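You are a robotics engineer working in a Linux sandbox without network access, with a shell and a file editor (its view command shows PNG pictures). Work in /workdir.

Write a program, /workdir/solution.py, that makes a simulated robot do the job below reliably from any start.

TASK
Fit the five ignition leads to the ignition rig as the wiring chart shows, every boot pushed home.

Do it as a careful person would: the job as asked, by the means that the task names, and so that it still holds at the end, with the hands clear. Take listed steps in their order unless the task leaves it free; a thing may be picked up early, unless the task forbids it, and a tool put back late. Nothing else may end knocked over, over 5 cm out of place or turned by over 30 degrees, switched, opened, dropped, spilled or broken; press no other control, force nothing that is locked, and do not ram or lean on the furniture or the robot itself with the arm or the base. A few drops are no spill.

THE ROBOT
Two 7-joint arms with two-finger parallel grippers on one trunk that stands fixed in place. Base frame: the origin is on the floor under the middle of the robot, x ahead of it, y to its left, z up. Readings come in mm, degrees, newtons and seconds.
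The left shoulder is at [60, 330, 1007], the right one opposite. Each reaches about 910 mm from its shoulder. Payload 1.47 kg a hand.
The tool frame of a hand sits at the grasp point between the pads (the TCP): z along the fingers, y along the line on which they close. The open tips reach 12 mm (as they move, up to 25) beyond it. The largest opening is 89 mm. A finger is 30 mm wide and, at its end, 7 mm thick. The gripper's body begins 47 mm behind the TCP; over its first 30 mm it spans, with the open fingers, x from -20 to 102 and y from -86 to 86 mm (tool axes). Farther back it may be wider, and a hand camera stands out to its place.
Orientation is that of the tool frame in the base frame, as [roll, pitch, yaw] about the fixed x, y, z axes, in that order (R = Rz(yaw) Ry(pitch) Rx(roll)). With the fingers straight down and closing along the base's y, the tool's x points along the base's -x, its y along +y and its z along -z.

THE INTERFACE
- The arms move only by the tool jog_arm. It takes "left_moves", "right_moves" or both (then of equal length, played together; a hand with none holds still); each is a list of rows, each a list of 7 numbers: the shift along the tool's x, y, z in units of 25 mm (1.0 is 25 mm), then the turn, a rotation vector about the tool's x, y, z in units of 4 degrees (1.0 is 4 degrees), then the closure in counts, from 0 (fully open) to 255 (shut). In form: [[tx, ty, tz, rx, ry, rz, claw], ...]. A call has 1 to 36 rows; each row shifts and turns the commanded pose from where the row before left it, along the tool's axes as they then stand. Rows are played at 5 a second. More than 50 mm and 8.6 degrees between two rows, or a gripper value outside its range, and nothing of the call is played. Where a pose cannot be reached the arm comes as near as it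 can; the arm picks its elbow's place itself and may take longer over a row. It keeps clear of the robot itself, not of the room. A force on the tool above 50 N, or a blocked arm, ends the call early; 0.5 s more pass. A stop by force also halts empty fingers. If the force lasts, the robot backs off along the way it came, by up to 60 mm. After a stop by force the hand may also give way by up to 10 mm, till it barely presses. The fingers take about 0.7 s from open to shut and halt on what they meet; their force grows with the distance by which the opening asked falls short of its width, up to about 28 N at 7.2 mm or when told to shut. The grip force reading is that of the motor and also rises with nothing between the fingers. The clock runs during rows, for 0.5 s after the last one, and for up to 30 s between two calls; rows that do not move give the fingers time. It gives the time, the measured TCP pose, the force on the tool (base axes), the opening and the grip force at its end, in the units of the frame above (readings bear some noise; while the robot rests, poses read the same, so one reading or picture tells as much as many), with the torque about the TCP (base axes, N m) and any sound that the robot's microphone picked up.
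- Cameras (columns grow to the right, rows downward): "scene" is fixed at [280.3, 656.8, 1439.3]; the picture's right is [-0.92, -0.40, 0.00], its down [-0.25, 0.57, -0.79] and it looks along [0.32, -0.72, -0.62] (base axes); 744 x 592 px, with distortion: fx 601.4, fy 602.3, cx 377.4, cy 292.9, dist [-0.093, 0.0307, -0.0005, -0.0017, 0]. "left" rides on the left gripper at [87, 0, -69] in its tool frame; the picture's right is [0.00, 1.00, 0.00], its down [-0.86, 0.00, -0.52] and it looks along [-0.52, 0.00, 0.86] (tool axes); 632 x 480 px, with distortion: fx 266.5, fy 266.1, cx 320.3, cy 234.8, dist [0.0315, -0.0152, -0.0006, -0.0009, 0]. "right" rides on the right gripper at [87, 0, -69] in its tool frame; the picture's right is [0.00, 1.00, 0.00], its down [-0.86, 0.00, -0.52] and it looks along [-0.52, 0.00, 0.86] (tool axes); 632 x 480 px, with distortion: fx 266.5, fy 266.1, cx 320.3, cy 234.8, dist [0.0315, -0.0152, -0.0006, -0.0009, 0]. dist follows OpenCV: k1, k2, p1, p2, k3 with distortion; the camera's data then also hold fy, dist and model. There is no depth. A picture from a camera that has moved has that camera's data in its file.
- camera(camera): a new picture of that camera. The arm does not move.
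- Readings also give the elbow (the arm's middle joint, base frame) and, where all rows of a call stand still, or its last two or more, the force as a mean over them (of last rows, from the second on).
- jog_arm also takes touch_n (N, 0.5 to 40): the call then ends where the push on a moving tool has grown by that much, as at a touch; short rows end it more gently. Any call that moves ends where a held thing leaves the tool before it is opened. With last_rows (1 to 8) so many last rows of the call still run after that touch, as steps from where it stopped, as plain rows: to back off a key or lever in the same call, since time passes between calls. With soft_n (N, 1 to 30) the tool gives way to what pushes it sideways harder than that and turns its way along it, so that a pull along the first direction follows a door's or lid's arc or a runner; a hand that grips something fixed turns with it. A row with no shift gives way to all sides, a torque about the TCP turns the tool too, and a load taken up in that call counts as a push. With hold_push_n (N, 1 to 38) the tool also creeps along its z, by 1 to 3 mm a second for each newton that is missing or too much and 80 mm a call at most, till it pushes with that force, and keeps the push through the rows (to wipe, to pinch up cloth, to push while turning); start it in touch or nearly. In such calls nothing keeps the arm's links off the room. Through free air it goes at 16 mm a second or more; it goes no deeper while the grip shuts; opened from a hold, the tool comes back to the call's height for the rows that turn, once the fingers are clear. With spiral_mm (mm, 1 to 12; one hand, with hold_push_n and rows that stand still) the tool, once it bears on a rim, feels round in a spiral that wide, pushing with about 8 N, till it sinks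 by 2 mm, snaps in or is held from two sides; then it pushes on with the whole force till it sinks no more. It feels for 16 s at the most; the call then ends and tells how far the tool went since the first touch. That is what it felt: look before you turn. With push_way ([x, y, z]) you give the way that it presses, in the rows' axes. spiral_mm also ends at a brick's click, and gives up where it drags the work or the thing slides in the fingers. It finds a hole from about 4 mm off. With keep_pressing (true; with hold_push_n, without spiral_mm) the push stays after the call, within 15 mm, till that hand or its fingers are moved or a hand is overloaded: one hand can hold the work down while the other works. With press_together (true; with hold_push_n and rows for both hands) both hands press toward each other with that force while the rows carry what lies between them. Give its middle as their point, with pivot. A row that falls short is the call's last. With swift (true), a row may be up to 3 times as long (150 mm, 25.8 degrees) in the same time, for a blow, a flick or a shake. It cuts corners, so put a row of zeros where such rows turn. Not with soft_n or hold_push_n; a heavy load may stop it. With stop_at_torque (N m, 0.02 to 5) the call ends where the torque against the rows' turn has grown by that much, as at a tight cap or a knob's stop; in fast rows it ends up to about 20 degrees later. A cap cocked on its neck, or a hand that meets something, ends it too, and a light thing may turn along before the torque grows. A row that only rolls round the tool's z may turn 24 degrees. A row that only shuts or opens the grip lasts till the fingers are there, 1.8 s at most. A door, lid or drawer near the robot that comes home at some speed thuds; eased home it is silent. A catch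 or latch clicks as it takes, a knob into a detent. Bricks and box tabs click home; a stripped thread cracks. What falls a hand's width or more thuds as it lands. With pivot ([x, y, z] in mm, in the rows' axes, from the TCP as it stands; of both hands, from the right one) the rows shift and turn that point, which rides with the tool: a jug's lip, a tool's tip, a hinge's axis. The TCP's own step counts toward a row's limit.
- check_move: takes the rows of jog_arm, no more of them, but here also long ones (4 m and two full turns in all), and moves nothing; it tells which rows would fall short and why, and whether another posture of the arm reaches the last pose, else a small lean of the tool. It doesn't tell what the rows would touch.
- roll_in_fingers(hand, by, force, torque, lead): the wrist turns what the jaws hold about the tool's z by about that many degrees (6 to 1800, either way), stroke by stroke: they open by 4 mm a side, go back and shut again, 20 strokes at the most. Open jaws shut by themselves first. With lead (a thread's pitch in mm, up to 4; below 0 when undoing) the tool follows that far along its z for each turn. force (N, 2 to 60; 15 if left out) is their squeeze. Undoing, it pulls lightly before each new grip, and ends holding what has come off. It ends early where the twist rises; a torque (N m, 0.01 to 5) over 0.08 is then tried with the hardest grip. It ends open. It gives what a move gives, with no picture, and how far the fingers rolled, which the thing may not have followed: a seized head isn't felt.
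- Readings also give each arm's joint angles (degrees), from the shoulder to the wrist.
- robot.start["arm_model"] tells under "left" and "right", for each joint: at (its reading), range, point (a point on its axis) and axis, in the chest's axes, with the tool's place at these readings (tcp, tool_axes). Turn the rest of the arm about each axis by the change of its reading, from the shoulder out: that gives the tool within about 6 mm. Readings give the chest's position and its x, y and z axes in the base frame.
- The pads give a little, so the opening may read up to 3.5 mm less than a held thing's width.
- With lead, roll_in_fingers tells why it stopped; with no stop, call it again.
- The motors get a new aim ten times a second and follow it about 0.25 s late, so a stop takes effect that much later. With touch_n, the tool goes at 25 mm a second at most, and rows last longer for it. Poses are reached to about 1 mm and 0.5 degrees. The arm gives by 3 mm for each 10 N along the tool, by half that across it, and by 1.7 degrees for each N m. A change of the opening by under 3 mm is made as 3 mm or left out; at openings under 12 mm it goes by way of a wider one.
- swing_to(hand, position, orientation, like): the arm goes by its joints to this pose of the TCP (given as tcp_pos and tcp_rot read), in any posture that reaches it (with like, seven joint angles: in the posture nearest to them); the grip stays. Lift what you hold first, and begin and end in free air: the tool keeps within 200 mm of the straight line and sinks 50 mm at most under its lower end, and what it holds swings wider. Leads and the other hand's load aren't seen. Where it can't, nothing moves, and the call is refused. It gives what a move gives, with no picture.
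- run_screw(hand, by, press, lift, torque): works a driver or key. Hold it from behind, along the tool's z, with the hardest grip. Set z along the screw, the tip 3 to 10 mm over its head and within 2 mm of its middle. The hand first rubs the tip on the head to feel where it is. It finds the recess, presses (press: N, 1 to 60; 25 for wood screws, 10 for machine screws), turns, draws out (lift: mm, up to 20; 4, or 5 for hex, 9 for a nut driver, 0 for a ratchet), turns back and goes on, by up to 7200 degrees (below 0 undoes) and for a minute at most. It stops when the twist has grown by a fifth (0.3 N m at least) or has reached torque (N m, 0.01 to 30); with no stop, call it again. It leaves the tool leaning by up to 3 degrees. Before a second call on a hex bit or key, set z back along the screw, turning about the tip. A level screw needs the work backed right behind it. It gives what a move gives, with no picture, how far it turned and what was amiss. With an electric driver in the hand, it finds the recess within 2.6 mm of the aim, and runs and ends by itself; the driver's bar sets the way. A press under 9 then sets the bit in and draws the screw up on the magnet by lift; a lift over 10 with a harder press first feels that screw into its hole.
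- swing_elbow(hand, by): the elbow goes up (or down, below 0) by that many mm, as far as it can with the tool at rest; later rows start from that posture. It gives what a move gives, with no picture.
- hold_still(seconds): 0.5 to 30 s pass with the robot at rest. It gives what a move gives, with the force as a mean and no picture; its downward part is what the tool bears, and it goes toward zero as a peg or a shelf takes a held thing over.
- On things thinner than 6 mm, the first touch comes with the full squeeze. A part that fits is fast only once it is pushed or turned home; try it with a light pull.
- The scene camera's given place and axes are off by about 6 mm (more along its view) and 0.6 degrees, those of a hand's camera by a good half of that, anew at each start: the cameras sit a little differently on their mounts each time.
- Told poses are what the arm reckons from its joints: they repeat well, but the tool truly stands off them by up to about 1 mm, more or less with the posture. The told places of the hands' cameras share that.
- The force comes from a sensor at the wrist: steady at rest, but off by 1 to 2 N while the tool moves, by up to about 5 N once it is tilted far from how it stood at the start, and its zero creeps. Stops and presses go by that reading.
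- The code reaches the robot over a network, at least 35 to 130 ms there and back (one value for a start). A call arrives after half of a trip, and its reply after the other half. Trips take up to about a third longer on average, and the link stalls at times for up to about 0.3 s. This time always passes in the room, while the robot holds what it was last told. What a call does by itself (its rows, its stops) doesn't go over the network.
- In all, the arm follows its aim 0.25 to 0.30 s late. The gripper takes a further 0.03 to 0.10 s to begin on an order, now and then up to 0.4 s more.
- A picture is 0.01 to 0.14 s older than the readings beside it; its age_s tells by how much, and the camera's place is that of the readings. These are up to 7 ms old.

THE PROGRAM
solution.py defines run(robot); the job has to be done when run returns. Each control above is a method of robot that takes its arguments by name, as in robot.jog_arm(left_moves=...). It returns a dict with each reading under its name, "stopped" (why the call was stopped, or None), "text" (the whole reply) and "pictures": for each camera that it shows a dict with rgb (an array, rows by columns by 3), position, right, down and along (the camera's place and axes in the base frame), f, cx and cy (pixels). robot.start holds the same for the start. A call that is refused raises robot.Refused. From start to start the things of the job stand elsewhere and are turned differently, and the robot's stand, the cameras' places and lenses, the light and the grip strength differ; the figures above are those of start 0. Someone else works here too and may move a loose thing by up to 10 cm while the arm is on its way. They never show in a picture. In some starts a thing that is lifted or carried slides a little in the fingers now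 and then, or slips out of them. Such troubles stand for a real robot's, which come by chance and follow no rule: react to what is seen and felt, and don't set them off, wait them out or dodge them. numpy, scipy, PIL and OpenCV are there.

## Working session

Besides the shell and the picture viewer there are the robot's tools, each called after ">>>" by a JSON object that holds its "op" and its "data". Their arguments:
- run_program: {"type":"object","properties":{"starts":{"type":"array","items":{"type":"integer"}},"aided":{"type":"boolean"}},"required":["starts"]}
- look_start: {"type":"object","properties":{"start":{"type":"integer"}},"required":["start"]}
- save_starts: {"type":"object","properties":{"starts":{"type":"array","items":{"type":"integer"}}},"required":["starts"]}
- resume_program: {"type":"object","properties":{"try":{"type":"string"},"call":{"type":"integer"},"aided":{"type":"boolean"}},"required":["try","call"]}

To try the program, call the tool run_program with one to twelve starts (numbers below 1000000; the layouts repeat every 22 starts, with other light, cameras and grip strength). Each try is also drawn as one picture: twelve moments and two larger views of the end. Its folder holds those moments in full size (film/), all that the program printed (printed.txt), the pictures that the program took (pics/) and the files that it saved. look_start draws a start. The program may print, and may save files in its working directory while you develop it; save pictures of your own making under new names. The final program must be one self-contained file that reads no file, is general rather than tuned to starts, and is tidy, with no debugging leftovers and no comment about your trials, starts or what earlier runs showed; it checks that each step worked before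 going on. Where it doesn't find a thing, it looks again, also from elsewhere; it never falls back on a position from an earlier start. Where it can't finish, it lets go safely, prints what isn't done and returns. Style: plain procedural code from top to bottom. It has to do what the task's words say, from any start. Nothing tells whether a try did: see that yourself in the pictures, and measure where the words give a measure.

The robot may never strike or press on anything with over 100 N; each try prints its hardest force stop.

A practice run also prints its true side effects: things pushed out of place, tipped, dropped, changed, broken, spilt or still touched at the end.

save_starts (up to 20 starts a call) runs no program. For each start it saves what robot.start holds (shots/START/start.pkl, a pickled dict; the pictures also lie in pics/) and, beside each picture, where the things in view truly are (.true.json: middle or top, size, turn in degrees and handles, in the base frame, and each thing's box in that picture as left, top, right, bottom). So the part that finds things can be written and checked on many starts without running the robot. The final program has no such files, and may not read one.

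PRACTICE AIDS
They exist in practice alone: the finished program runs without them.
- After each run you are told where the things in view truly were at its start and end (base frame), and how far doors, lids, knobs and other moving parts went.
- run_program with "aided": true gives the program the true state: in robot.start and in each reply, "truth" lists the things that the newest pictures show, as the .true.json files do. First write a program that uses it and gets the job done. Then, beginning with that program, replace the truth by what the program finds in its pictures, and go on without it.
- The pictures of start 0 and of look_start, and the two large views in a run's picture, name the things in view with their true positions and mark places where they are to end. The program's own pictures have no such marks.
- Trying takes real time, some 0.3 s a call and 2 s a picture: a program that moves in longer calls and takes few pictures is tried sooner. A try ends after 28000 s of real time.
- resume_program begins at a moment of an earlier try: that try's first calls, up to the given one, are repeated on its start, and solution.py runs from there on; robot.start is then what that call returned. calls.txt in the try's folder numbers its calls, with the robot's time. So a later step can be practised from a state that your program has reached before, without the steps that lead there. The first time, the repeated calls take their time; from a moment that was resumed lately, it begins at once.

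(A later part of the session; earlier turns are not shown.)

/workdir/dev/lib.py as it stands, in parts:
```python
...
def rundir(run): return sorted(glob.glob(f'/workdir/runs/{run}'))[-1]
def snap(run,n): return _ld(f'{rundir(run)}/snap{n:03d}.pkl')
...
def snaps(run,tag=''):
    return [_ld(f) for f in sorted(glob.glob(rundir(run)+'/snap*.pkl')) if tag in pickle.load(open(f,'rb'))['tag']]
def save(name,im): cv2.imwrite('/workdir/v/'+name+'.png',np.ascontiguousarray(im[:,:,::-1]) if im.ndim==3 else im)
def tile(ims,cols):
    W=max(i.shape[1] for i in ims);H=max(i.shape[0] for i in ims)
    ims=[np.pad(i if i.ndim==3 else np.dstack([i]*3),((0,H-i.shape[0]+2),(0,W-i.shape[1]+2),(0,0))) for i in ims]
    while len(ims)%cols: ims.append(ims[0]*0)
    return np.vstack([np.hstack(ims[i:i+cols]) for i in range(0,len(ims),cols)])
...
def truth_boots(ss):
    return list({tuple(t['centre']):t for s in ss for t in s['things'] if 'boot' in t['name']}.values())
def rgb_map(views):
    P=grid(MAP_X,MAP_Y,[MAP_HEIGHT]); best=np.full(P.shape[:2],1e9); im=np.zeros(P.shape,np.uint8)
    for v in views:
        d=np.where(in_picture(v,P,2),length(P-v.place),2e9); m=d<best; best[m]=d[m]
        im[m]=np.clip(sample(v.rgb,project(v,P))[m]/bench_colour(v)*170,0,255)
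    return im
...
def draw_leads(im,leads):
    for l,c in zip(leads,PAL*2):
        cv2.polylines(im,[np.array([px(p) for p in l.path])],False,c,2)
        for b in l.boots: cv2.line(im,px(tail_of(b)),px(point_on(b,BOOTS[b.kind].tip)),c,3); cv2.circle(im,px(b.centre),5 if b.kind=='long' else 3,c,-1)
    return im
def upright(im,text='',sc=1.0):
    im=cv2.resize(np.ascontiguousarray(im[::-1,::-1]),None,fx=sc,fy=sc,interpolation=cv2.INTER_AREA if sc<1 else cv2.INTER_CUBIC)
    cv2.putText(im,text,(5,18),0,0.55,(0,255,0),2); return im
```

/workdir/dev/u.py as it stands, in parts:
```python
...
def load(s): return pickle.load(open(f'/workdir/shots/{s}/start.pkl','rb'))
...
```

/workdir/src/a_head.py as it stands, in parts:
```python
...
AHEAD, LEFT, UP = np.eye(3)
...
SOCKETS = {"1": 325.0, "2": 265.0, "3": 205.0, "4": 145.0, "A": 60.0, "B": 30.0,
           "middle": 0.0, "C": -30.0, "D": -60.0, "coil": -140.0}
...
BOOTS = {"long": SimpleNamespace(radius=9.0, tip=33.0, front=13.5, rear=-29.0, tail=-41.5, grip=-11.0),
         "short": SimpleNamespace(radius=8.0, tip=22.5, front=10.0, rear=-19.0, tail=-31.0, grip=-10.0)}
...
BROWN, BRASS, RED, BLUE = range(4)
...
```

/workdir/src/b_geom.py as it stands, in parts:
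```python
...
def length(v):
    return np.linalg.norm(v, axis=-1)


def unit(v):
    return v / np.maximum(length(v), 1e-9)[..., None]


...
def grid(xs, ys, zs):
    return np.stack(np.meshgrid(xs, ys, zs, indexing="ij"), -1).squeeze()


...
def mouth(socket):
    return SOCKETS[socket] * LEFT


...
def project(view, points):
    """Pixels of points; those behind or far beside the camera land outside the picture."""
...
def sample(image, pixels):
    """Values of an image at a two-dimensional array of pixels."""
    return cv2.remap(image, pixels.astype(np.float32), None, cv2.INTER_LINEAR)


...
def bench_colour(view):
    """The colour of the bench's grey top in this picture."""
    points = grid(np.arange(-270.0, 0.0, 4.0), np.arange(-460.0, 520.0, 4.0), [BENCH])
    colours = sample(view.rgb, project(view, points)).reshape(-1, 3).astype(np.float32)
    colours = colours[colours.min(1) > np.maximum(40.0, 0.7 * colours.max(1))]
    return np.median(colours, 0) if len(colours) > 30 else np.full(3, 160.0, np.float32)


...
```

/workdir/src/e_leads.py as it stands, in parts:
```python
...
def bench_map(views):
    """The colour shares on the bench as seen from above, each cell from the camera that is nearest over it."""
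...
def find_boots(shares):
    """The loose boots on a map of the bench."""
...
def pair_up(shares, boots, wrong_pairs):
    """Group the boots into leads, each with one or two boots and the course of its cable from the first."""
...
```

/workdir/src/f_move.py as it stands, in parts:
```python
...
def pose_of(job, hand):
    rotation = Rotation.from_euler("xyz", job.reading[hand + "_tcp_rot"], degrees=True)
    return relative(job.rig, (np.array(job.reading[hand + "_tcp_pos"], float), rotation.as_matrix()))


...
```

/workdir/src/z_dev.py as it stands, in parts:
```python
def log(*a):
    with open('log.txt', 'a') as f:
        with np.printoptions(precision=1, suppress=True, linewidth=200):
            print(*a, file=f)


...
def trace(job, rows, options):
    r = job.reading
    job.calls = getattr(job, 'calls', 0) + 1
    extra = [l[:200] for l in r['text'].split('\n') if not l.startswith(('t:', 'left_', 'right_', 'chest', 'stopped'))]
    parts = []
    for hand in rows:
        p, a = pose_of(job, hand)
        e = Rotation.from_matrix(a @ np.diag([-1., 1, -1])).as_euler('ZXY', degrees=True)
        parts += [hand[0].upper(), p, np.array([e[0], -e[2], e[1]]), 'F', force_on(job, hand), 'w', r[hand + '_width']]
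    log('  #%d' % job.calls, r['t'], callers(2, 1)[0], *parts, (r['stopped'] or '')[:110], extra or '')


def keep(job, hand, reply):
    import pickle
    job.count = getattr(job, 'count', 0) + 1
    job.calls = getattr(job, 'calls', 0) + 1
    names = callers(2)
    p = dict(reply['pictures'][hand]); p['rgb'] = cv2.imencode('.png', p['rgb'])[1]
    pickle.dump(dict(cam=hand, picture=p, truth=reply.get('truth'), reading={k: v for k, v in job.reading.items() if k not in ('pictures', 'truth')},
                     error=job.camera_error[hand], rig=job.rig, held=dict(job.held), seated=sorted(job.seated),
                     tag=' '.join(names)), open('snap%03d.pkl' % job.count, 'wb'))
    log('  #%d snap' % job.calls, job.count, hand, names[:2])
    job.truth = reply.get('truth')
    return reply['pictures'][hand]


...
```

View /workdir/runs/013_start56/film.png

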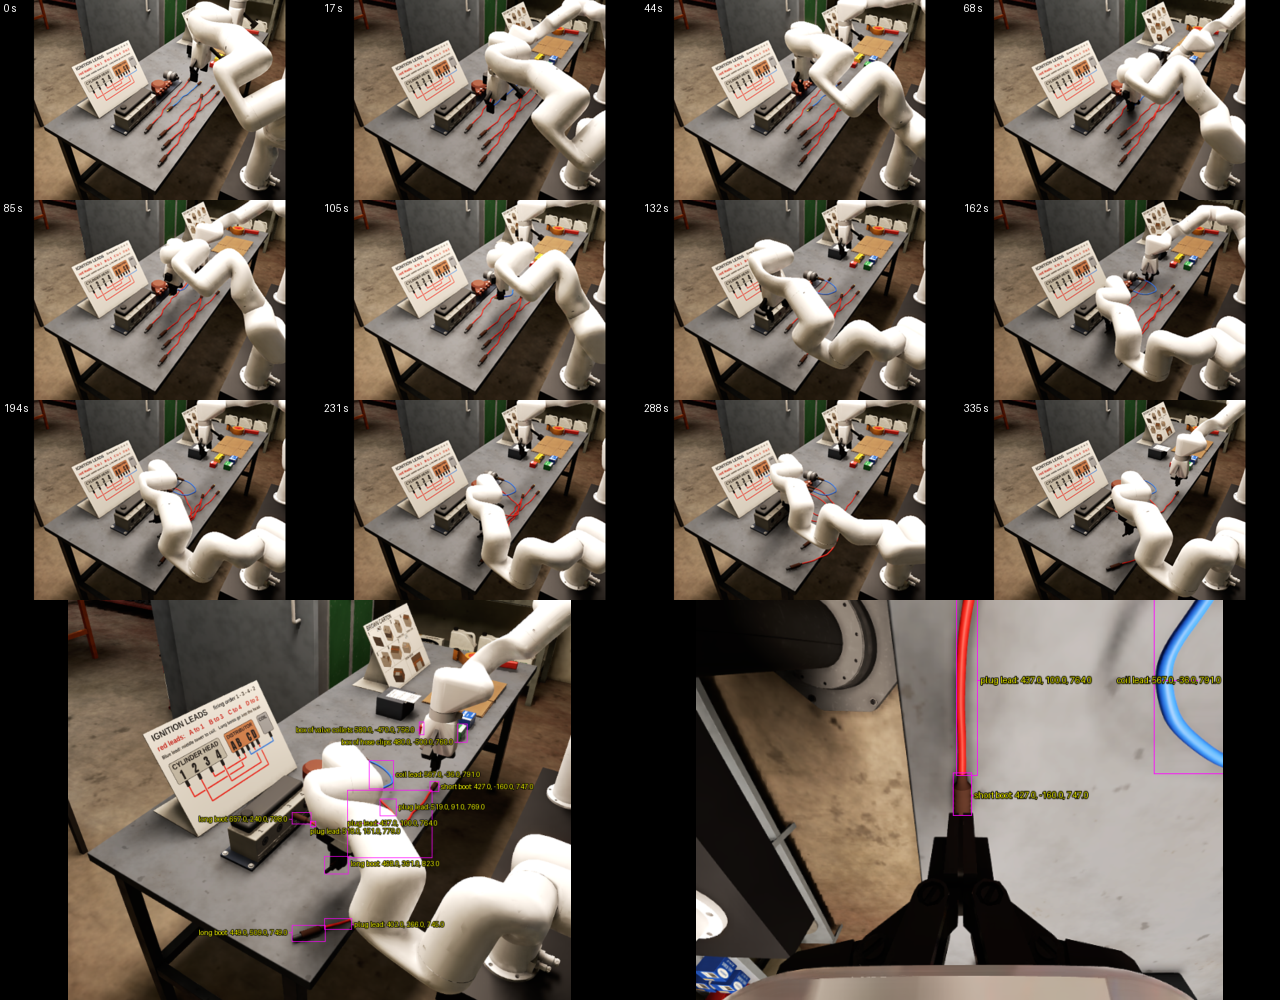

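```bash
cd /workdir && python - <<'EOF'
p='/workdir/src/z_dev.py'
s=open(p).read()
s=s.replace("""if not l.startswith(('t:', 'left_', 'right_', 'chest', 'stopped'))]""","""if not l.startswith(('t:', 'left_', 'right_', 'chest', 'stopped')) and 'joints allow' not in l]""")
s=s.replace("""'w', r[hand + '_width']]""","""'w', r[hand + '_width'], 'J', np.rint(r[hand + '_joint angles']).astype(int)]""")
s=s.replace("(r['stopped'] or '')[:110]","(r['stopped'] or '')[11:90]")
s=s.replace("log('  #%d snap' % job.calls","log('  #%d pic' % job.calls")
open(p,'w').write(s)
EOF
sed -E 's/\["(left|right) joints allow[^]]*\]"(, "right joints allow[^]]*\]")?\]//; s/the commanded pose.*measured one//; s/the commanded pose now l[a-z ,'"'"']*//' runs/013_start56/log.txt | grep -E "INSERT|TAUT|HELD|TRUTH|heard|SETBACK|reach|left the tool" | cut -c1-230
cd dev && python - <<'EOF'
from lib import *
for run in ('013_start53','013_start56'):
  for f in sorted(glob.glob(rundir(run)+'/snap*.pkl')):
    r=pickle.load(open(f,'rb')); 
    if r['cam']=='left' and 'log_held' not in r['tag']: print(f[-7:-4],r['tag'][:12],np.rint(r['reading']['left_joint angles']).astype(int),np.rint(r['reading']['left_elbow']).astype(int),np.rint(r['reading']['right_joint angles']).astype(int),np.rint(r['reading']['right_elbow']).astype(int))
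EOF
```

```text
   TRUTH quality 0.73 short est [-77.2  98.  -52.4] 83.5 -6.3 err(along,across,z) [ 0.   0.6 -1.9] yaw -5.0 tilt 90
   TRUTH quality 0.75 short est [-104.1 -239.3  -51.7] -93.3 -6.7 err(along,across,z) [ 1.2  1.3 -1.1] yaw -4.0 tilt 90
   HELD lifted left assumed [-11.   -0.   18.5] 0.0 true-assumed [ 1.2  0.  -1.5] yaw -6.0 tilt 90
   HELD lifted right assumed [-10.3  -0.   20.3] 0.0 true-assumed [ 0.7 -0.  -0.6] yaw -2.0 tilt 90
   TAUT blue 272.8 278.3 [ 0.1 -1.6  0. ] [ 0.2  1.8 -0.8] True
   HELD above right assumed [-10.3  -0.   20.3] 0.0 true-assumed [ 0.6 -0.4 -1.4] yaw 90.0 tilt 90
   HELD before right assumed [-10.3  -0.   20.3] 0.0 true-assumed [ 1.   0.6 -0.9] yaw 89.0 tilt 90
   INSERT coil [-1.5  0.5  1.2] [-4.2 -0.9  1.7] stopped in row 10 (right hand): it sank and bears again, or is held from two sides; 
   HELD in right assumed [-10.3  -0.   20.3] 0.0 true-assumed [ 0.4 -0.1 -0.9] yaw 82.0 tilt 87
   HELD above left assumed [-11.   -0.   18.5] 0.0 true-assumed [ 1.1  0.6 -0.9] yaw -89.0 tilt 90
   HELD before left assumed [-11.   -0.   18.5] 0.0 true-assumed [ 0.6  0.6 -1.4] yaw -88.0 tilt 91
   INSERT middle [-0.5 -1.2  0.7] [-1.8  1.   0.4] stopped in row 10 (left hand): it sank and bears again, or is held from two sides; 
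   HELD in left assumed [-11.   -0.   18.5] 0.0 true-assumed [ 0.9  0.3 -1.5] yaw -99.0 tilt 87
  #80 122.7 rise L [-19.6  -1.3  58. ] [ 0.1 -5.1  1.8] F [0.9 0.4 0.3] w 19.6  ['left hand out of reach, approached as far as the arm can: row 2 (row 2: joint 1 at its end (1 is at the shoulder); short by 20.0 mm and 0.0 degrees)
  #81 123.7 rise L [-18.5   0.1  64.2] [ 0.1 -5.1  1.9] F [0.5 0.2 0.1] w 88.7  ['left hand out of reach, approached as far as the arm can: row 2 (row 2: joint 1 at its end (1 is at the shoulder); short by 7.0 mm and 0.0 degrees)'
  #82 124.7 rise L [-19.    1.   72.9] [ 0.6 -4.9  1.4] F [ 0.4  0.4 -0.1] w 88.7  ['left hand out of reach, approached as far as the arm can: row 2 (row 2: joint 1 at its end (1 is at the shoulder); short by 13.0 mm and 0.0 degre
   TRUTH quality 0.80 long est [-67.5 290.3 -49.8] 93.7 -1.0 err(along,across,z) [ 0.5  1.2 -0.2] yaw 4.0 tilt 90
   TRUTH quality 0.78 short est [ -28.6 -246.7  -51.5] -85.0 -3.4 err(along,across,z) [ 0.6  0.7 -0.9] yaw 4.0 tilt 90
   HELD lifted left assumed [-11.   -0.   19.6] 0.0 true-assumed [-0.1  0.3 -1. ] yaw 3.0 tilt 90
   HELD lifted right assumed [-10.3   0.   20.4] 0.0 true-assumed [ 1.1 -0.2 -0.8] yaw 6.0 tilt 90
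   TAUT red 462.0 470.4 [-0.2 -2.5 -0.3] [-0.5  2.5 -0.7] True
   HELD above right assumed [-10.3   0.   20.4] 0.0 true-assumed [ 0.9 -0.2 -1. ] yaw 90.0 tilt 90
   HELD before right assumed [-10.3   0.   20.4] 0.0 true-assumed [ 0.3  0.7 -0.9] yaw 89.0 tilt 90
  #116 186.5 insert R [-17.8 -29.7  20.6] [-0.5 -3.7 -2. ] F [-5.2 -2.8  1.5] w 14.8 stopped in row 10 (right hand): it sank and bears again, or is held from two sides; the commanded pose is now  ["right joints allow a turn about 
   INSERT C [2.5 0.3 0.2] [-5.2 -2.8  1.5] stopped in row 10 (right hand): it sank and bears again, or is held from two sides; 
   HELD in right assumed [-10.3   0.   20.4] 0.0 true-assumed [ 1.3  0.3 -1.8] yaw 85.0 tilt 88
   HELD above left assumed [-11.   -0.   19.6] 0.0 true-assumed [ 0.7  0.2 -1.4] yaw -90.0 tilt 90
   HELD before left assumed [-11.   -0.   19.6] 0.0 true-assumed [ 0.7  0.2 -1.7] yaw -90.0 tilt 90
   INSERT 4 [-1.9 -0.5  0.3] [-3.1  0.4 -0.1] stopped in row 10 (left hand): it sank and bears again, or is held from two sides; 
   HELD in left assumed [-11.   -0.   19.6] 0.0 true-assumed [ 1.4  0.1 -1.5] yaw -95.0 tilt 88
   TRUTH quality 0.75 long est [-149.3  282.9  -48.9] 69.5 -1.9 err(along,across,z) [-0.5  1.   0.7] yaw -20.0 tilt 90
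   TRUTH quality 0.79 short est [-193.3 -247.3  -50.6] -94.4 -4.9 err(along,across,z) [-0.7  1.  -0. ] yaw -3.0 tilt 90
   HELD lifted left assumed [-11.8  -0.   18. ] 0.0 true-assumed [-0.6 -0.1 -1.5] yaw -20.0 tilt 90
   HELD lifted right assumed [-11.1  -0.   20.1] 0.0 true-assumed [-0.1  0.3 -1.9] yaw -4.0 tilt 90
   TAUT red 458.2 467.8 [-0.7 -2.5 -0.3] [-0.1  2.6 -1.4] True
   HELD above right assumed [-11.1  -0.   20.1] 0.0 true-assumed [ 0.6  0.4 -0.3] yaw 90.0 tilt 90
   HELD before right assumed [-11.1  -0.   20.1] 0.0 true-assumed [-0.3 -0.3 -0.4] yaw 90.0 tilt 90
  #167 268.2 insert R [-18.7  28.9  20.5] [-0.2 -4.1  1.7] F [-6.7 -3.3  1.6] w 14.8 stopped in row 10 (right hand): it sank and bears again, or is held from two sides; the commanded pose is now  ['right hand out of reach, approac
   INSERT B [2.4 0.3 0.5] [-6.7 -3.3  1.6] stopped in row 10 (right hand): it sank and bears again, or is held from two sides; 
   HELD in right assumed [-11.1  -0.   20.1] 0.0 true-assumed [ 0.9  0.4 -1.7] yaw 85.0 tilt 88
  #172 273.5 rise R [-21.2  26.7  53.7] [-0.2 -4.   1.7] F [-0.6  0.2 -1. ] w 19.6  ['right hand out of reach, approached as far as the arm can: row 2 (row 2: the arm is stretched; short by 24.0 mm and 0.0 degrees)', "right joints
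   HELD above left assumed [-11.8  -0.   18. ] 0.0 true-assumed [ 0.9  0.5 -1.7] yaw -84.0 tilt 93
   HELD before left assumed [-11.8  -0.   18. ] 0.0 true-assumed [ 0.2  0.3 -1.3] yaw -83.0 tilt 93
  #179 287.6 insert L [-23.  204.2  17.1] [-0.2 -3.7  0.7] F [-5.1  0.7  1.6] w 16.3 stopped in row 10 (left hand): it sank and bears again, or is held from two sides; the commanded pose is now t ["left joints allow a turn about t
   INSERT 3 [ 2.2 -0.8 -0.9] [-5.1  0.7  1.6] stopped in row 10 (left hand): it sank and bears again, or is held from two sides; 
   HELD in left assumed [-11.8  -0.   18. ] 0.0 true-assumed [ 0.1  0.5 -2. ] yaw -90.0 tilt 90
   TRUTH quality 0.83 long est [-199.6  335.6  -50. ] 78.4 -1.4 err(along,across,z) [ 0.3  0.6 -0.5] yaw -12.0 tilt 90
   TRUTH quality 0.79 short est [-244.  -198.7  -50.9] -89.6 -4.5 err(along,across,z) [-0.   0.3 -0.3] yaw 2.0 tilt 90
   HELD lifted left assumed [-11.1   0.   17.7] 0.0 true-assumed [-0.   0.6 -1.3] yaw -11.0 tilt 90
   HELD lifted right assumed [-10.2   0.   20.2] 0.0 true-assumed [-0.3 -0.4 -0.8] yaw 1.0 tilt 90
   TAUT red 461.3 468.4 [-0.7 -2.7 -0.6] [-0.7  2.6 -1. ] True
  #211 334.8 fit_lead L [-203.3  315.8   42.1] [78.7 -0.2 -0.2] F [-0.6  0.1 -0.2] w 11.2 R [-243.5 -168.    44.8] [-89.3  -0.1  -0.4] F [-0.5  0.2 -0.5] w 0.0 stopped in row 5 (right hand): the held thing left the tool;  
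SETBACK the lead slipped out of the right hand
   HELD setback left assumed [-11.1   0.   17.7] 0.0 true-assumed [ 0.4  0.  -1. ] yaw -11.0 tilt 90
008 calibrate ru [  65   29  -40  104  -11   54 -148] [ 167  183 1243] [ -75   44  102  110  -39   90 -143] [ 160 -508 1224]
009 calibrate ru [  67   22  -52  138  -24   -9 -133] [ 153  218 1266] [ -75   44  102  110  -39   90 -143] [ 160 -508 1224]
010 calibrate ru [  67   22  -46  123   -7   25 -124] [ 151  215 1266] [ -75   44  102  110  -39   90 -143] [ 160 -508 1224]
011 calibrate ru [ -52   20   62  125    5   30 -175] [ 172  399 1274] [ -75   44  102  110  -39   90 -143] [ 160 -508 1224]
012 calibrate ru [ -23   23   44  110  -26   47 -146] [ 212  355 1261] [ -75   44  102  110  -39   90 -143] [ 160 -508 1224]
014 survey run _ [ -48   22   80  105  -17   79 -144] [ 177  383 1276] [ -75   43  101  110  -38   89 -144] [ 159 -503 1228]
016 survey run _ [ -89   26   97  112  -25   81 -164] [ 114  454 1272] [ -34   39   84   96  -33   86 -126] [ 247 -392 1230]
018 pick fit_lea [-99   3 120 146  -7   8 -71] [ 107  327 1301] [ -76   43  101  110  -38   89 -144] [ 158 -502 1229]
019 pick fit_lea [-112  -23  132  127   28   27  -95] [ 150  209 1264] [ -75   43  101  110  -38   89 -144] [ 158 -502 1229]
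030 survey run _ [-120   -8  139  105    8   77 -164] [ 129  279 1292] [-144    1  148  113    0   76 -175] [ 110 -328 1300]
032 survey run _ [ -92   15   95  112  -15   78 -172] [ 109  405 1291] [-127  -13  153   98   10   78 -157] [ 146 -256 1282]
034 pick fit_lea [-152   37  125  164  -24   22 -102] [ -54  438 1260] [-129    1  134  113    0   76 -175] [ 109 -330 1301]
035 pick fit_lea [-124  -13  114  136   19   40 -120] [ 149  285 1287] [-129    1  134  113    0   76 -175] [ 108 -330 1301]
008 calibrate ru [ 150  -43 -116   99  -68   78 -127] [ 272  397 1205] [  14   13    1   96    2   79 -166] [ 171 -302 1282]
009 calibrate ru [ 121  -41 -114  123 -102   29 -100] [ 209  483 1215] [  14   13    1   96    2   79 -166] [ 172 -302 1282]
010 calibrate ru [ 132  -41 -111  113  -75   53  -96] [ 234  453 1215] [  14   13    1   96    2   79 -166] [ 171 -302 1282]
011 calibrate ru [ 109  -63  -96  110  -52   54 -149] [ 195  561 1136] [  14   13    1   96    2   79 -166] [ 171 -302 1282]
012 calibrate ru [ 129  -51 -105  100  -58   66 -140] [ 250  481 1179] [  13   12    1   96    2   79 -166] [ 171 -302 1282]
014 survey run _ [ 125  -41  -93   97  -37   90 -143] [ 215  461 1225] [  14   12    0   97    2   78 -166] [ 170 -302 1282]
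016 survey run _ [ 104  -45  -92   94  -43   94 -165] [ 160  521 1212] [  31   33    5   67    2   87 -145] [ 233 -221 1224]
018 pick fit_lea [ 135   -9 -114  139  -33   11  -48] [ 141  342 1293] [  14   12    1   97    2   79 -166] [ 170 -302 1282]
019 pick fit_lea [ 160  -40 -131  101  -35   56  -52] [ 275  365 1210] [  14   12    1   97    2   79 -166] [ 171 -301 1282]
030 survey run _ [ 130  -69  -73   94  -61  110 -128] [ 269  505 1127] [  -9   14   26   97   -3   79 -162] [ 177 -325 1281]
032 survey run _ [ 109  -73  -70   91  -68  115 -153] [ 196  574 1110] [  15   36   30   67  -12   87 -137] [ 255 -249 1217]
034 pick fit_lea [ 92 -85 -80 139 -94  70 -38] [ 121  619 1044] [  -9   14   27   96   -4   79 -161] [ 178 -325 1280]
035 pick fit_lea [114 -78 -88 113 -84  83 -36] [ 226  569 1068] [  -9   14   27   96   -4   79 -161] [ 178 -325 1280]
046 survey run _ [ 129  -69  -73   94  -61  110 -128] [ 269  506 1125] [ -13   14   32   96   -5   79 -161] [ 180 -330 1279]
048 survey run _ [ 110  -72  -70   90  -68  116 -152] [ 198  572 1112] [  13   37   35   67  -14   88 -136] [ 258 -255 1216]
050 pick fit_lea [ 74 -97 -78 150 -84  75 -71] [ 28 625 984] [ -14   15   33   96   -6   79 -161] [ 181 -331 1279]
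051 pick fit_lea [107 -79 -85 123 -79  88 -57] [ 196  588 1066] [ -14   15   33   96   -6   79 -161] [ 181 -331 1279]
062 survey run _ [ 130  -69  -73   94  -60  110 -129] [ 270  504 1126] [ -13   14   31   97   -5   79 -161] [ 179 -329 1280]
064 survey run _ [ 109  -73  -70   91  -68  116 -152] [ 197  574 1109] [  14   37   34   66  -14   88 -136] [ 259 -252 1215]
066 pick fit_lea [125 -70 -91  90 -52 109 -62] [ 262  525 1106] [ -13   14   32   97   -5   79 -161] [ 179 -330 1280]
067 pick fit_lea [ 92 -75 -84 134 -75  84 -56] [ 121  609 1090] [ -13   14   32   97   -5   79 -161] [ 180 -330 1280]
```

```bash
cd /workdir && python - <<'EOF'
import pickle,glob,numpy as np
for f in sorted(glob.glob('shots/*/start.pkl'),key=lambda f:int(f.split('/')[1]))[:26]:
    s=pickle.load(open(f,'rb'))
    print(f.split('/')[1],*[np.rint(s[k]).astype(int).tolist() for k in ('left_tcp_pos','left_joint angles','right_tcp_pos','right_joint angles','chest position')])
EOF
grep -E "^  #(7[3-7]|11[4-8]|17[7-9]|180) " runs/013_start56/log.txt | cut -c1-420; grep -E "^  #75 " runs/013_start53/log.txt | cut -c1-500
```

```text
0 [444, 131, 1036] [52, -10, -23, 116, -4, 74, -149] [391, -248, 1098] [76, -40, -41, 119, -25, 93, -139] [0, 0, 1007]
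1 [419, 195, 1061] [38, -19, -15, 120, -5, 78, -155] [395, -241, 1108] [77, -38, -42, 116, -24, 94, -139] [0, 0, 1007]
2 [443, 133, 1030] [52, -10, -23, 116, -4, 73, -149] [341, -193, 1113] [63, -36, -25, 121, -14, 92, -138] [0, 0, 1007]
3 [422, 193, 1068] [58, -22, -31, 118, -11, 81, -149] [378, -102, 1118] [47, -16, -9, 109, -3, 87, -142] [0, 0, 1007]
4 [434, 162, 1040] [40, -14, -14, 119, -4, 75, -153] [417, -200, 1048] [81, -32, -48, 122, -23, 82, -138] [0, 0, 1007]
5 [401, 298, 1122] [48, -31, -30, 115, -15, 92, -159] [388, -58, 1058] [36, -10, 4, 113, 1, 77, -141] [0, 0, 1007]
6 [365, 142, 1106] [61, -25, -22, 116, -9, 87, -139] [402, -229, 1048] [77, -38, -45, 125, -26, 84, -138] [0, 0, 1007]
7 [380, 265, 1082] [67, -41, -37, 124, -23, 90, -143] [386, -62, 1074] [38, -11, 1, 111, 0, 80, -141] [0, 0, 1007]
8 [432, 166, 1036] [83, -23, -50, 119, -18, 77, -140] [409, -219, 1092] [79, -34, -44, 117, -23, 89, -139] [0, 0, 1007]
9 [435, 157, 1073] [82, -20, -47, 113, -15, 82, -142] [415, -205, 1095] [80, -31, -45, 115, -21, 89, -140] [0, 0, 1007]
10 [488, 319, 1046] [-86, 47, 115, 111, -41, 92, -144] [385, -69, 1083] [38, -12, 1, 111, 0, 81, -141] [0, 0, 1007]
11 [428, 175, 1038] [39, -16, -15, 121, -4, 74, -154] [430, -171, 1060] [84, -25, -50, 116, -19, 81, -139] [0, 0, 1007]
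12 [356, 295, 1133] [82, -54, -38, 116, -32, 108, -134] [382, -85, 1123] [44, -13, -6, 105, -1, 88, -142] [0, 0, 1007]
13 [417, 386, 1105] [-56, -29, 35, 116, 16, 89, 155] [389, -52, 1050] [37, -10, 3, 114, 0, 76, -140] [0, 0, 1007]
14 [387, 255, 1111] [84, -46, -43, 117, -30, 99, -134] [384, -80, 1133] [41, -12, -2, 102, 0, 90, -142] [0, 0, 1007]
15 [400, 233, 1124] [86, -40, -45, 112, -27, 98, -136] [375, -114, 1094] [55, -20, -17, 115, -6, 84, -140] [0, 0, 1007]
16 [364, 144, 1135] [62, -24, -23, 111, -9, 92, -139] [368, -134, 1113] [58, -23, -20, 114, -8, 88, -140] [0, 0, 1007]
17 [412, 210, 1092] [79, -32, -44, 116, -22, 89, -140] [370, -130, 1096] [57, -22, -19, 117, -7, 85, -140] [0, 0, 1007]
18 [373, 118, 1082] [40, -20, -5, 118, -2, 82, -144] [415, -205, 1066] [80, -32, -46, 120, -23, 84, -139] [0, 0, 1007]
19 [353, 170, 1110] [61, -30, -23, 119, -11, 89, -139] [337, -200, 1140] [64, -36, -25, 116, -14, 97, -138] [0, 0, 1007]
20 [356, 162, 1109] [61, -29, -23, 118, -11, 89, -139] [428, -177, 1068] [84, -26, -49, 116, -20, 83, -139] [0, 0, 1007]
21 [399, 234, 1082] [54, -29, -29, 121, -13, 85, -151] [386, -68, 1130] [36, -10, 2, 101, 0, 89, -142] [0, 0, 1007]
22 [379, 100, 1091] [39, -16, -3, 114, -1, 83, -144] [399, -235, 1105] [78, -37, -42, 116, -24, 93, -139] [0, 0, 1007]
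23 [374, 117, 1136] [52, -18, -14, 107, -4, 91, -142] [426, -250, 1108] [90, -42, -51, 111, -32, 97, -137] [0, 0, 1007]
24 [355, 164, 1122] [61, -29, -22, 116, -11, 91, -139] [428, -262, 1058] [88, -46, -53, 120, -35, 91, -136] [0, 0, 1007]
25 [417, 202, 1045] [84, -34, -50, 122, -26, 82, -136] [368, -134, 1092] [59, -24, -21, 118, -8, 84, -139] [0, 0, 1007]
  #73 110.8 insert L [-35.5   0.2  18.5] [-0.   0.4  0.1] F [0.4 0.7 0. ] w 14.8  ["left joints allow a turn about the tool's z of: [50.0, -300.0]"]
  #74 snap 28 left ['log_held', 'insert']
  #75 118.2 insert L [-21.6  -1.2  19.2] [ 0.1 -4.7  2.1] F [-1.8  1.   0.4] w 14.8 stopped in row 10 (left hand): it sank and bears again, or is held from two sides; the commanded pose is now t ["left joints allow a turn about the tool's z of: [40.0, -300.0]", 'the left tool went since the first touch: [7.4, -0.8, 1.7]']
  #76 119.0 insert L [-21.6  -1.2  19.2] [ 0.1 -4.7  2.1] F [-1.5  1.  -0.2] w 14.8  ["left joints allow a turn about the tool's z of: [40.0, -300.0]"]
  #77 snap 29 left ['log_held', 'insert']
  #114 182.1 insert R [-35.8 -29.9  19.9] [ 0.3 -0.2 -0.2] F [-0.1 -0.2 -1.2] w 14.8  ["right joints allow a turn about the tool's z of: [340.0, -40.0]"]
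  #115 snap 41 right ['log_held', 'insert']
  #116 186.5 insert R [-17.8 -29.7  20.6] [-0.5 -3.7 -2. ] F [-5.2 -2.8  1.5] w 14.8 stopped in row 10 (right hand): it sank and bears again, or is held from two sides; the commanded pose is now  ["right joints allow a turn about the tool's z of: [340.0, -40.0]", 'the right tool went since the first touch: [7.4, 0.8, 0.6]', 'heard: snap']
  #117 187.2 insert R [-17.8 -29.8  20.5] [-0.4 -3.5 -1.9] F [ 2.5  0.5 -1.9] w 14.8  ["right joints allow a turn about the tool's z of: [340.0, -40.0]"]
  #118 snap 42 right ['log_held', 'insert']
  #177 282.4 insert L [-47.  205.3  18.1] [0.1 0.1 0.5] F [-0.4  0.5  0.2] w 16.3  ["left joints allow a turn about the tool's z of: [40.0, -310.0]"]
  #178 snap 60 left ['log_held', 'insert']
  #179 287.6 insert L [-23.  204.2  17.1] [-0.2 -3.7  0.7] F [-5.1  0.7  1.6] w 16.3 stopped in row 10 (left hand): it sank and bears again, or is held from two sides; the commanded pose is now t ["left joints allow a turn about the tool's z of: [40.0, -340.0]", 'the left tool went since the first touch: [21.0, -1.1, -0.9]', 'heard: snap']
  #180 288.4 insert L [-23.  204.1  17.1] [-0.1 -3.6  0.7] F [0.8 1.2 1.4] w 16.3  ["left joints allow a turn about the tool's z of: [40.0, -340.0]"]
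  #75 133.3 insert L [-15.4  -1.7  24.1] [-0.2 -9.3  2.8] F [-1.7  0.5  0.2] w 15.1 stopped in row 10 (left hand): it sank and bears again, or is held from two sides; the commanded pose is now t ["left joints allow a turn about the tool's z of: [20.0, -330.0]", 'the left tool went since the first touch: [13.5, -0.7, 2.0]', 'heard: snap']
```

```bash
cd /workdir/dev && cat > t20.py <<'EOF'
from lib import *
ims=[]
for run in sys.argv[1:]:
  for s in snaps(run,'log_held insert'):
    hand=s['cam']; r=s['reading']; job=SimpleNamespace(rig=s['rig'],reading=r)
    p,a=pose_of(job,hand); g=s['held'][hand]; c=p+a@g.offset; size=BOOTS[g.boot.kind]
    if c[0]>-size.tip: continue
    v=s['view']; im=np.clip((v.rgb/bench_colour(v)*0.7)**0.7*255,0,255).astype(np.uint8)
    k=3; im=cv2.resize(im[130:330,270:370],None,fx=k,fy=k,interpolation=cv2.INTER_CUBIC)
    for al in (size.tip,size.front,size.rear,size.tail):
        u=(project(v,c-al*a[:,0])-[270,130]+.5)*k
        cv2.circle(im,tuple(int(x) for x in u),2,(0,255,0),-1)
    ims.append(upright(im,s['file'][-7:-4]+' w%.1f'%r[hand+'_width'],.75))
save('m1',tile(ims[:16],8))
EOF
python t20.py 013_start56 013_start53
```

```text
(no output)
```

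View /workdir/v/m1.png

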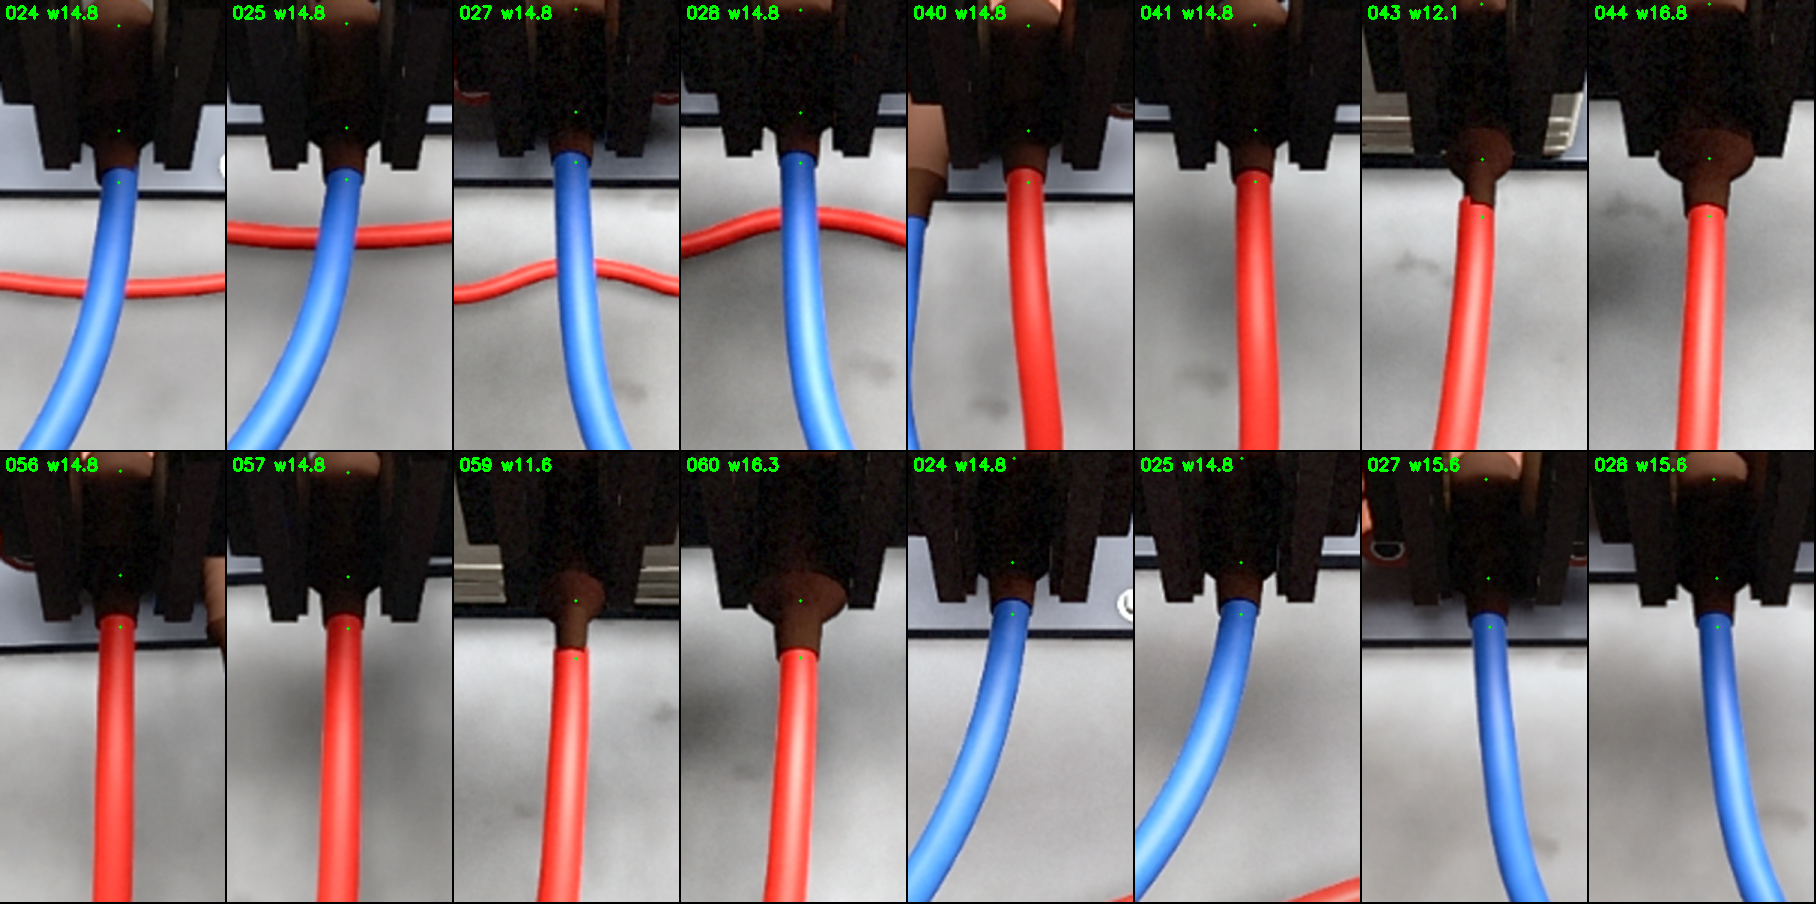

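```bash
cd /workdir/dev && sed -i 's/im\[130:330,270:370\]/im[210:410,270:370]/; s/-\[270,130\]/-[270,210]/' t20.py && python t20.py 013_start56 013_start53
```

```text
(no output)
```

View /workdir/v/m1.png

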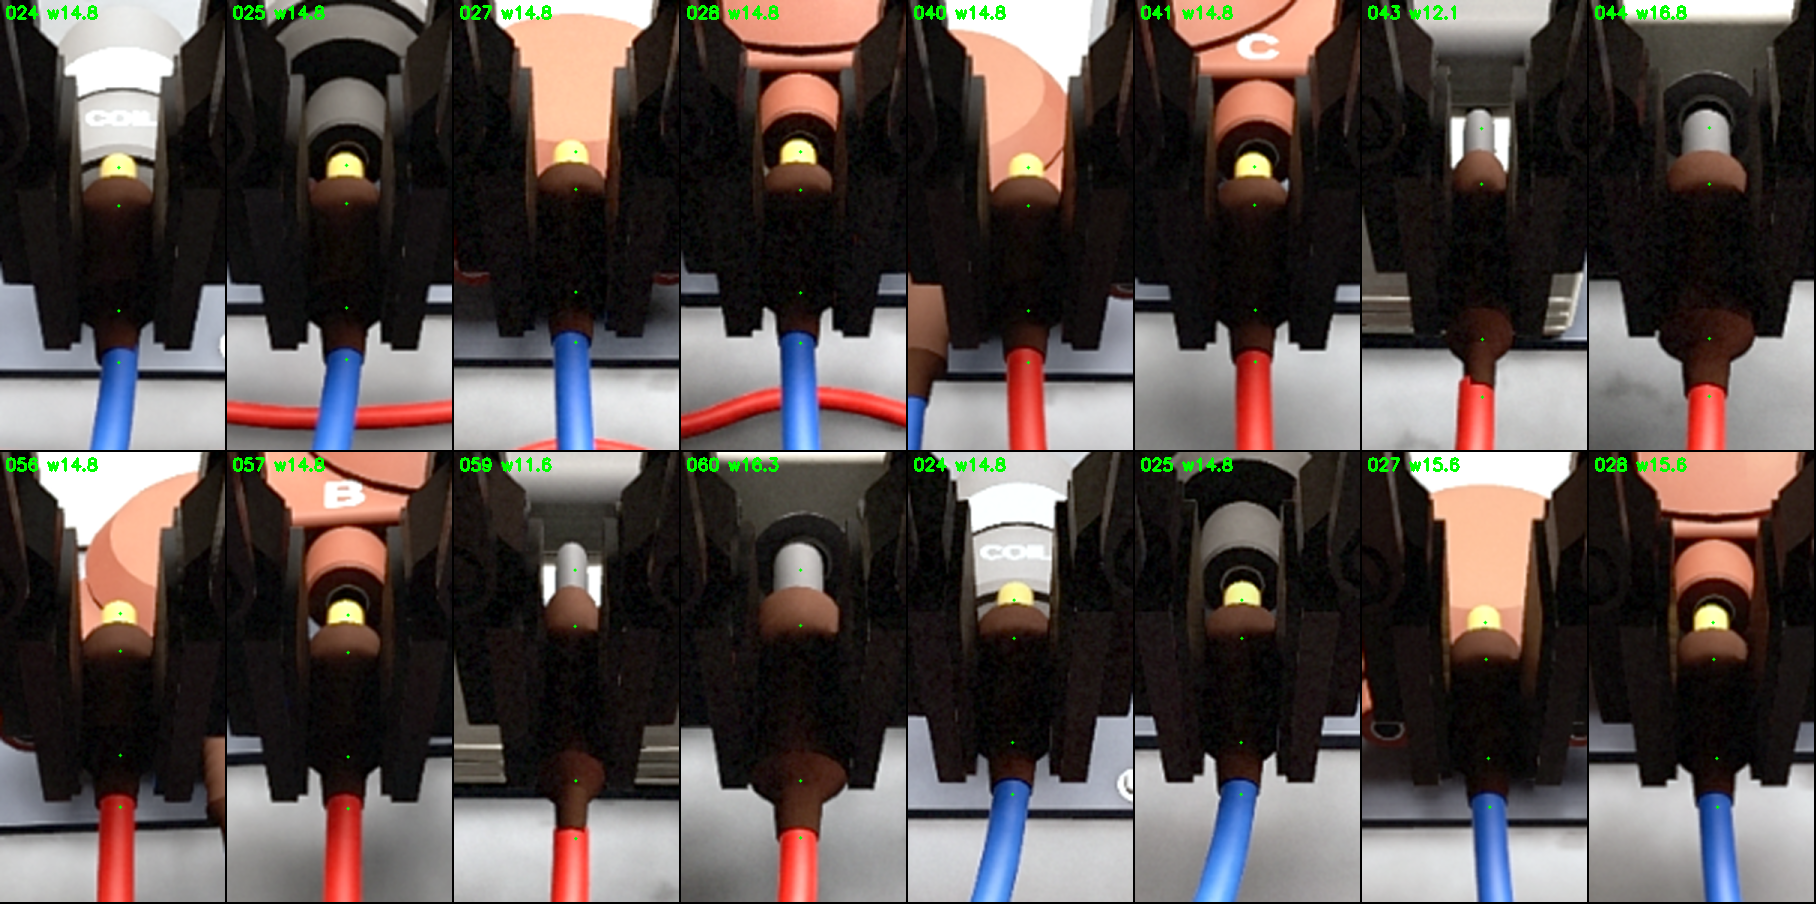

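```bash
cd /workdir/dev && cat > t21.py <<'EOF'
from lib import *
run=sys.argv[1]; ims=[]
for n in sys.argv[3:]:
    if '-' in n:
        a,b=map(int,n.split('-')); vs=[snap(run,i)['view'] for i in range(a,b+1)]
        sh=bench_map(vs); leads=pair_up(sh,find_boots(sh),[])
        print([(l.colour,len(l.boots),round(l.cost)) for l in leads])
        im=rgb_map(vs); ims.append(upright(np.vstack([draw_leads(im.copy(),leads),im]),n,0.57))
    else:
        s=snap(run,int(n)); ims.append(upright(s['view'].rgb,n+' '+s['cam']+' '+s['tag'][:20]))
save('m1',tile(ims,int(sys.argv[2])))
EOF
python t21.py 013_start53 3 14-17 30-33 34 35 36 37
```

```text
[('red', 2, 4), ('red', 2, 5), ('red', 2, 4), ('red', 2, 4), ('blue', 2, 8)]
[('red', 2, 5), ('red', 2, 4), ('red', 2, 3), ('red', 2, 9), ('red', 1, 35)]
```

View /workdir/v/m1.png

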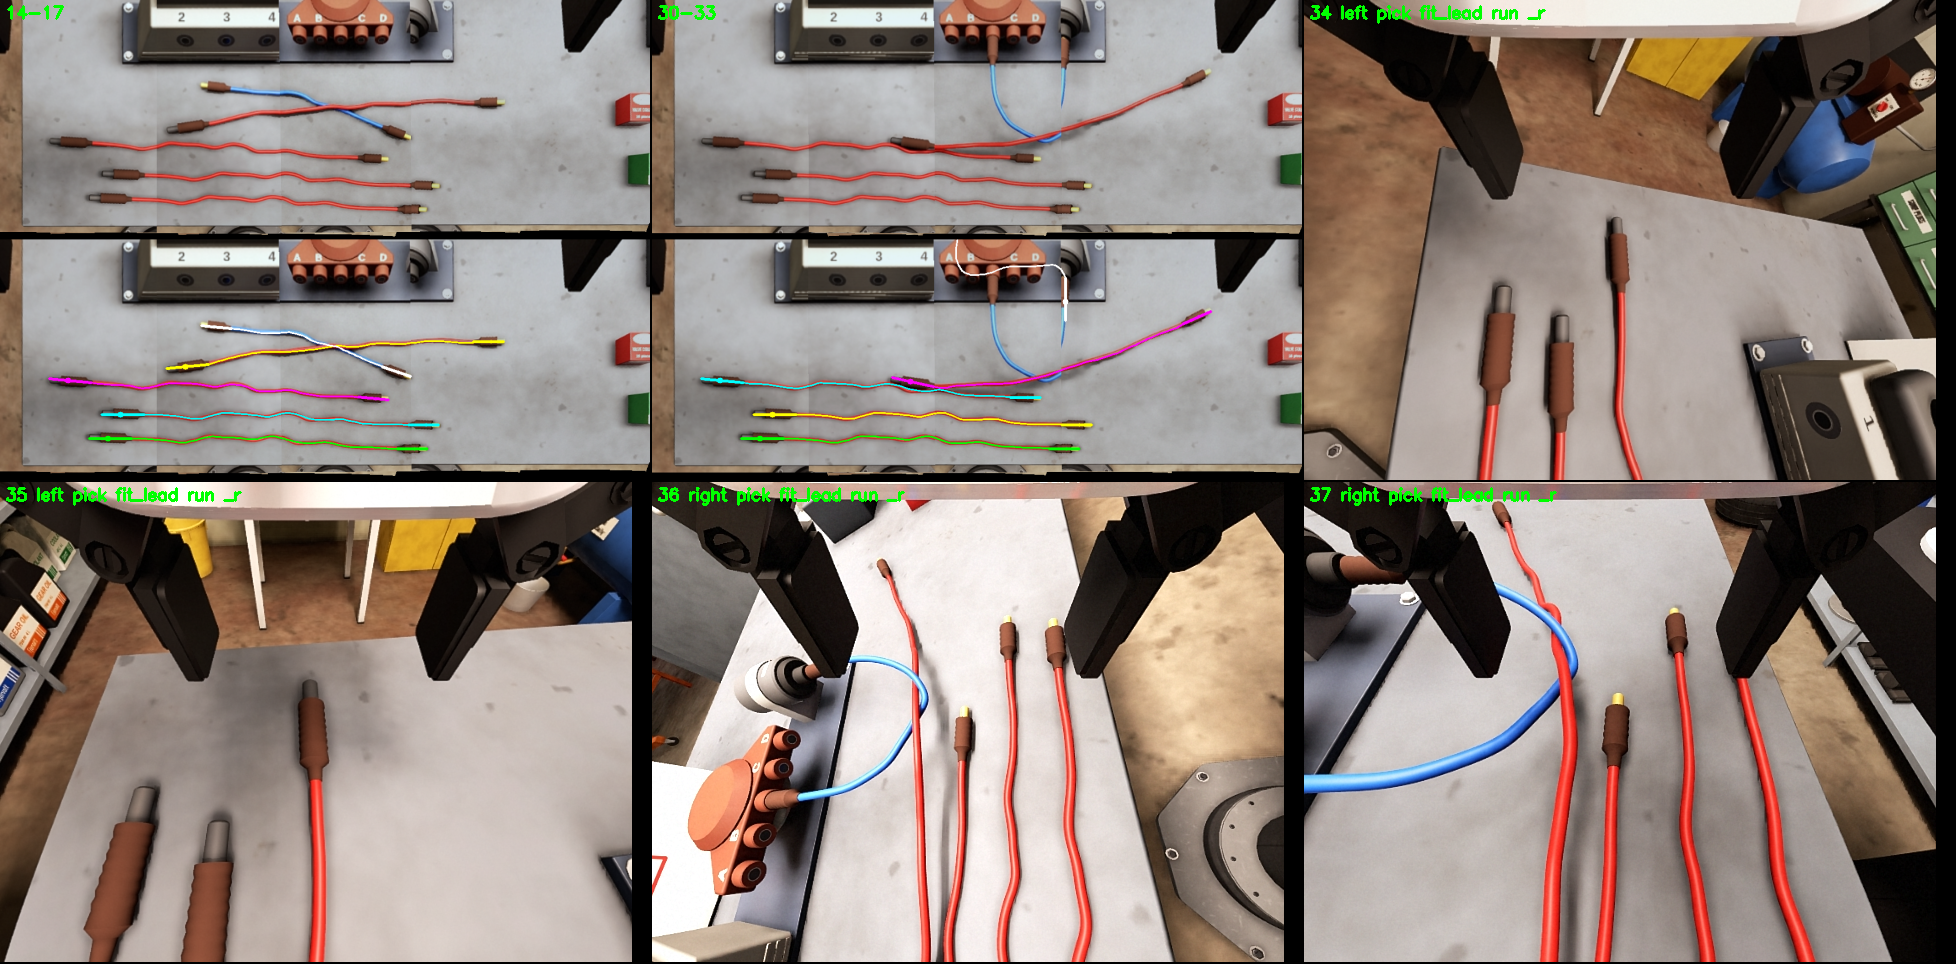

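```bash
cd /workdir/dev && cat > t22.py <<'EOF'
from lib import *
run=sys.argv[1]; a,b=map(int,sys.argv[2].split('-'))
ss=[snap(run,i) for i in range(a,b+1)]; T=truth_boots(ss); ims=[]
for so in ss[0]['seated']:
    size=BOOTS['long' if so.isdigit() else 'short']
    t=min(T,key=lambda t:length(t['c']-mouth(so)))
    for s in ss:
        v=s['view']
        if abs(v.place[1]-SOCKETS[so])>150: continue
        xs=np.arange(10,-80,-.25)
        P=grid(xs,SOCKETS[so]+np.arange(15,-15,-.25),[3.0]); ims.append(sample(v.rgb,project(v,P)))
        up=unit((v.place-mouth(so))*[0,1,1])
        L=mouth(so)+xs[:,None,None]*AHEAD+3.5*up+np.array([-1.5,0,1.5])[None,:,None]*np.cross(up,AHEAD)
        sh=sample(v.shares,project(v,L)).mean(1); d=sh[:,BROWN]-sh[:,RED]-sh[:,BLUE]
        k=np.convolve(d,np.r_[-np.ones(20),np.ones(20)]/40,'same'); i=np.argmax(k*(xs<-25))
        print(so,s['cam'],int(v.place[1]),'true out %.1f'%(-size.front-t['c'][0]),'junction out %.1f'%(size.tail-size.front-xs[i]),'k %.2f'%k[i],'brown %.2f'%sh[(xs<-5)&(xs>-28),BROWN].mean())
save('m1',tile(ims,12))
EOF
python t22.py 013_start56 62-65; python t22.py 013_start56 46-49;  python t22.py 013_start53 30-33; python t22.py 013_start56 62-65 >/dev/null
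```

```text
3 left 211 true out -1.1 junction out -1.2 k 0.90 brown 1.00
4 left 211 true out 4.1 junction out 3.5 k 0.88 brown 1.00
B right -7 true out -0.2 junction out -1.2 k 0.88 brown 1.00
C right -7 true out -0.1 junction out -1.5 k 0.88 brown 1.00
coil right -229 true out 3.2 junction out 1.5 k 0.63 brown 1.00
coil right -7 true out 3.2 junction out 1.2 k 0.64 brown 1.00
middle right -7 true out 2.9 junction out 0.8 k 0.64 brown 1.00
4 left 211 true out 4.1 junction out 2.8 k 0.90 brown 1.00
C right -9 true out -0.1 junction out -2.0 k 0.87 brown 1.00
coil right -228 true out 3.2 junction out 2.0 k 0.65 brown 1.00
coil right -9 true out 3.2 junction out 1.2 k 0.67 brown 1.00
middle right -9 true out 2.9 junction out 2.0 k 0.64 brown 1.00
coil right -230 true out 2.8 junction out -1.0 k 0.52 brown 1.00
coil right -11 true out 2.8 junction out 0.2 k 0.58 brown 1.00
middle right -11 true out -1.0 junction out -4.8 k 0.56 brown 1.00
```

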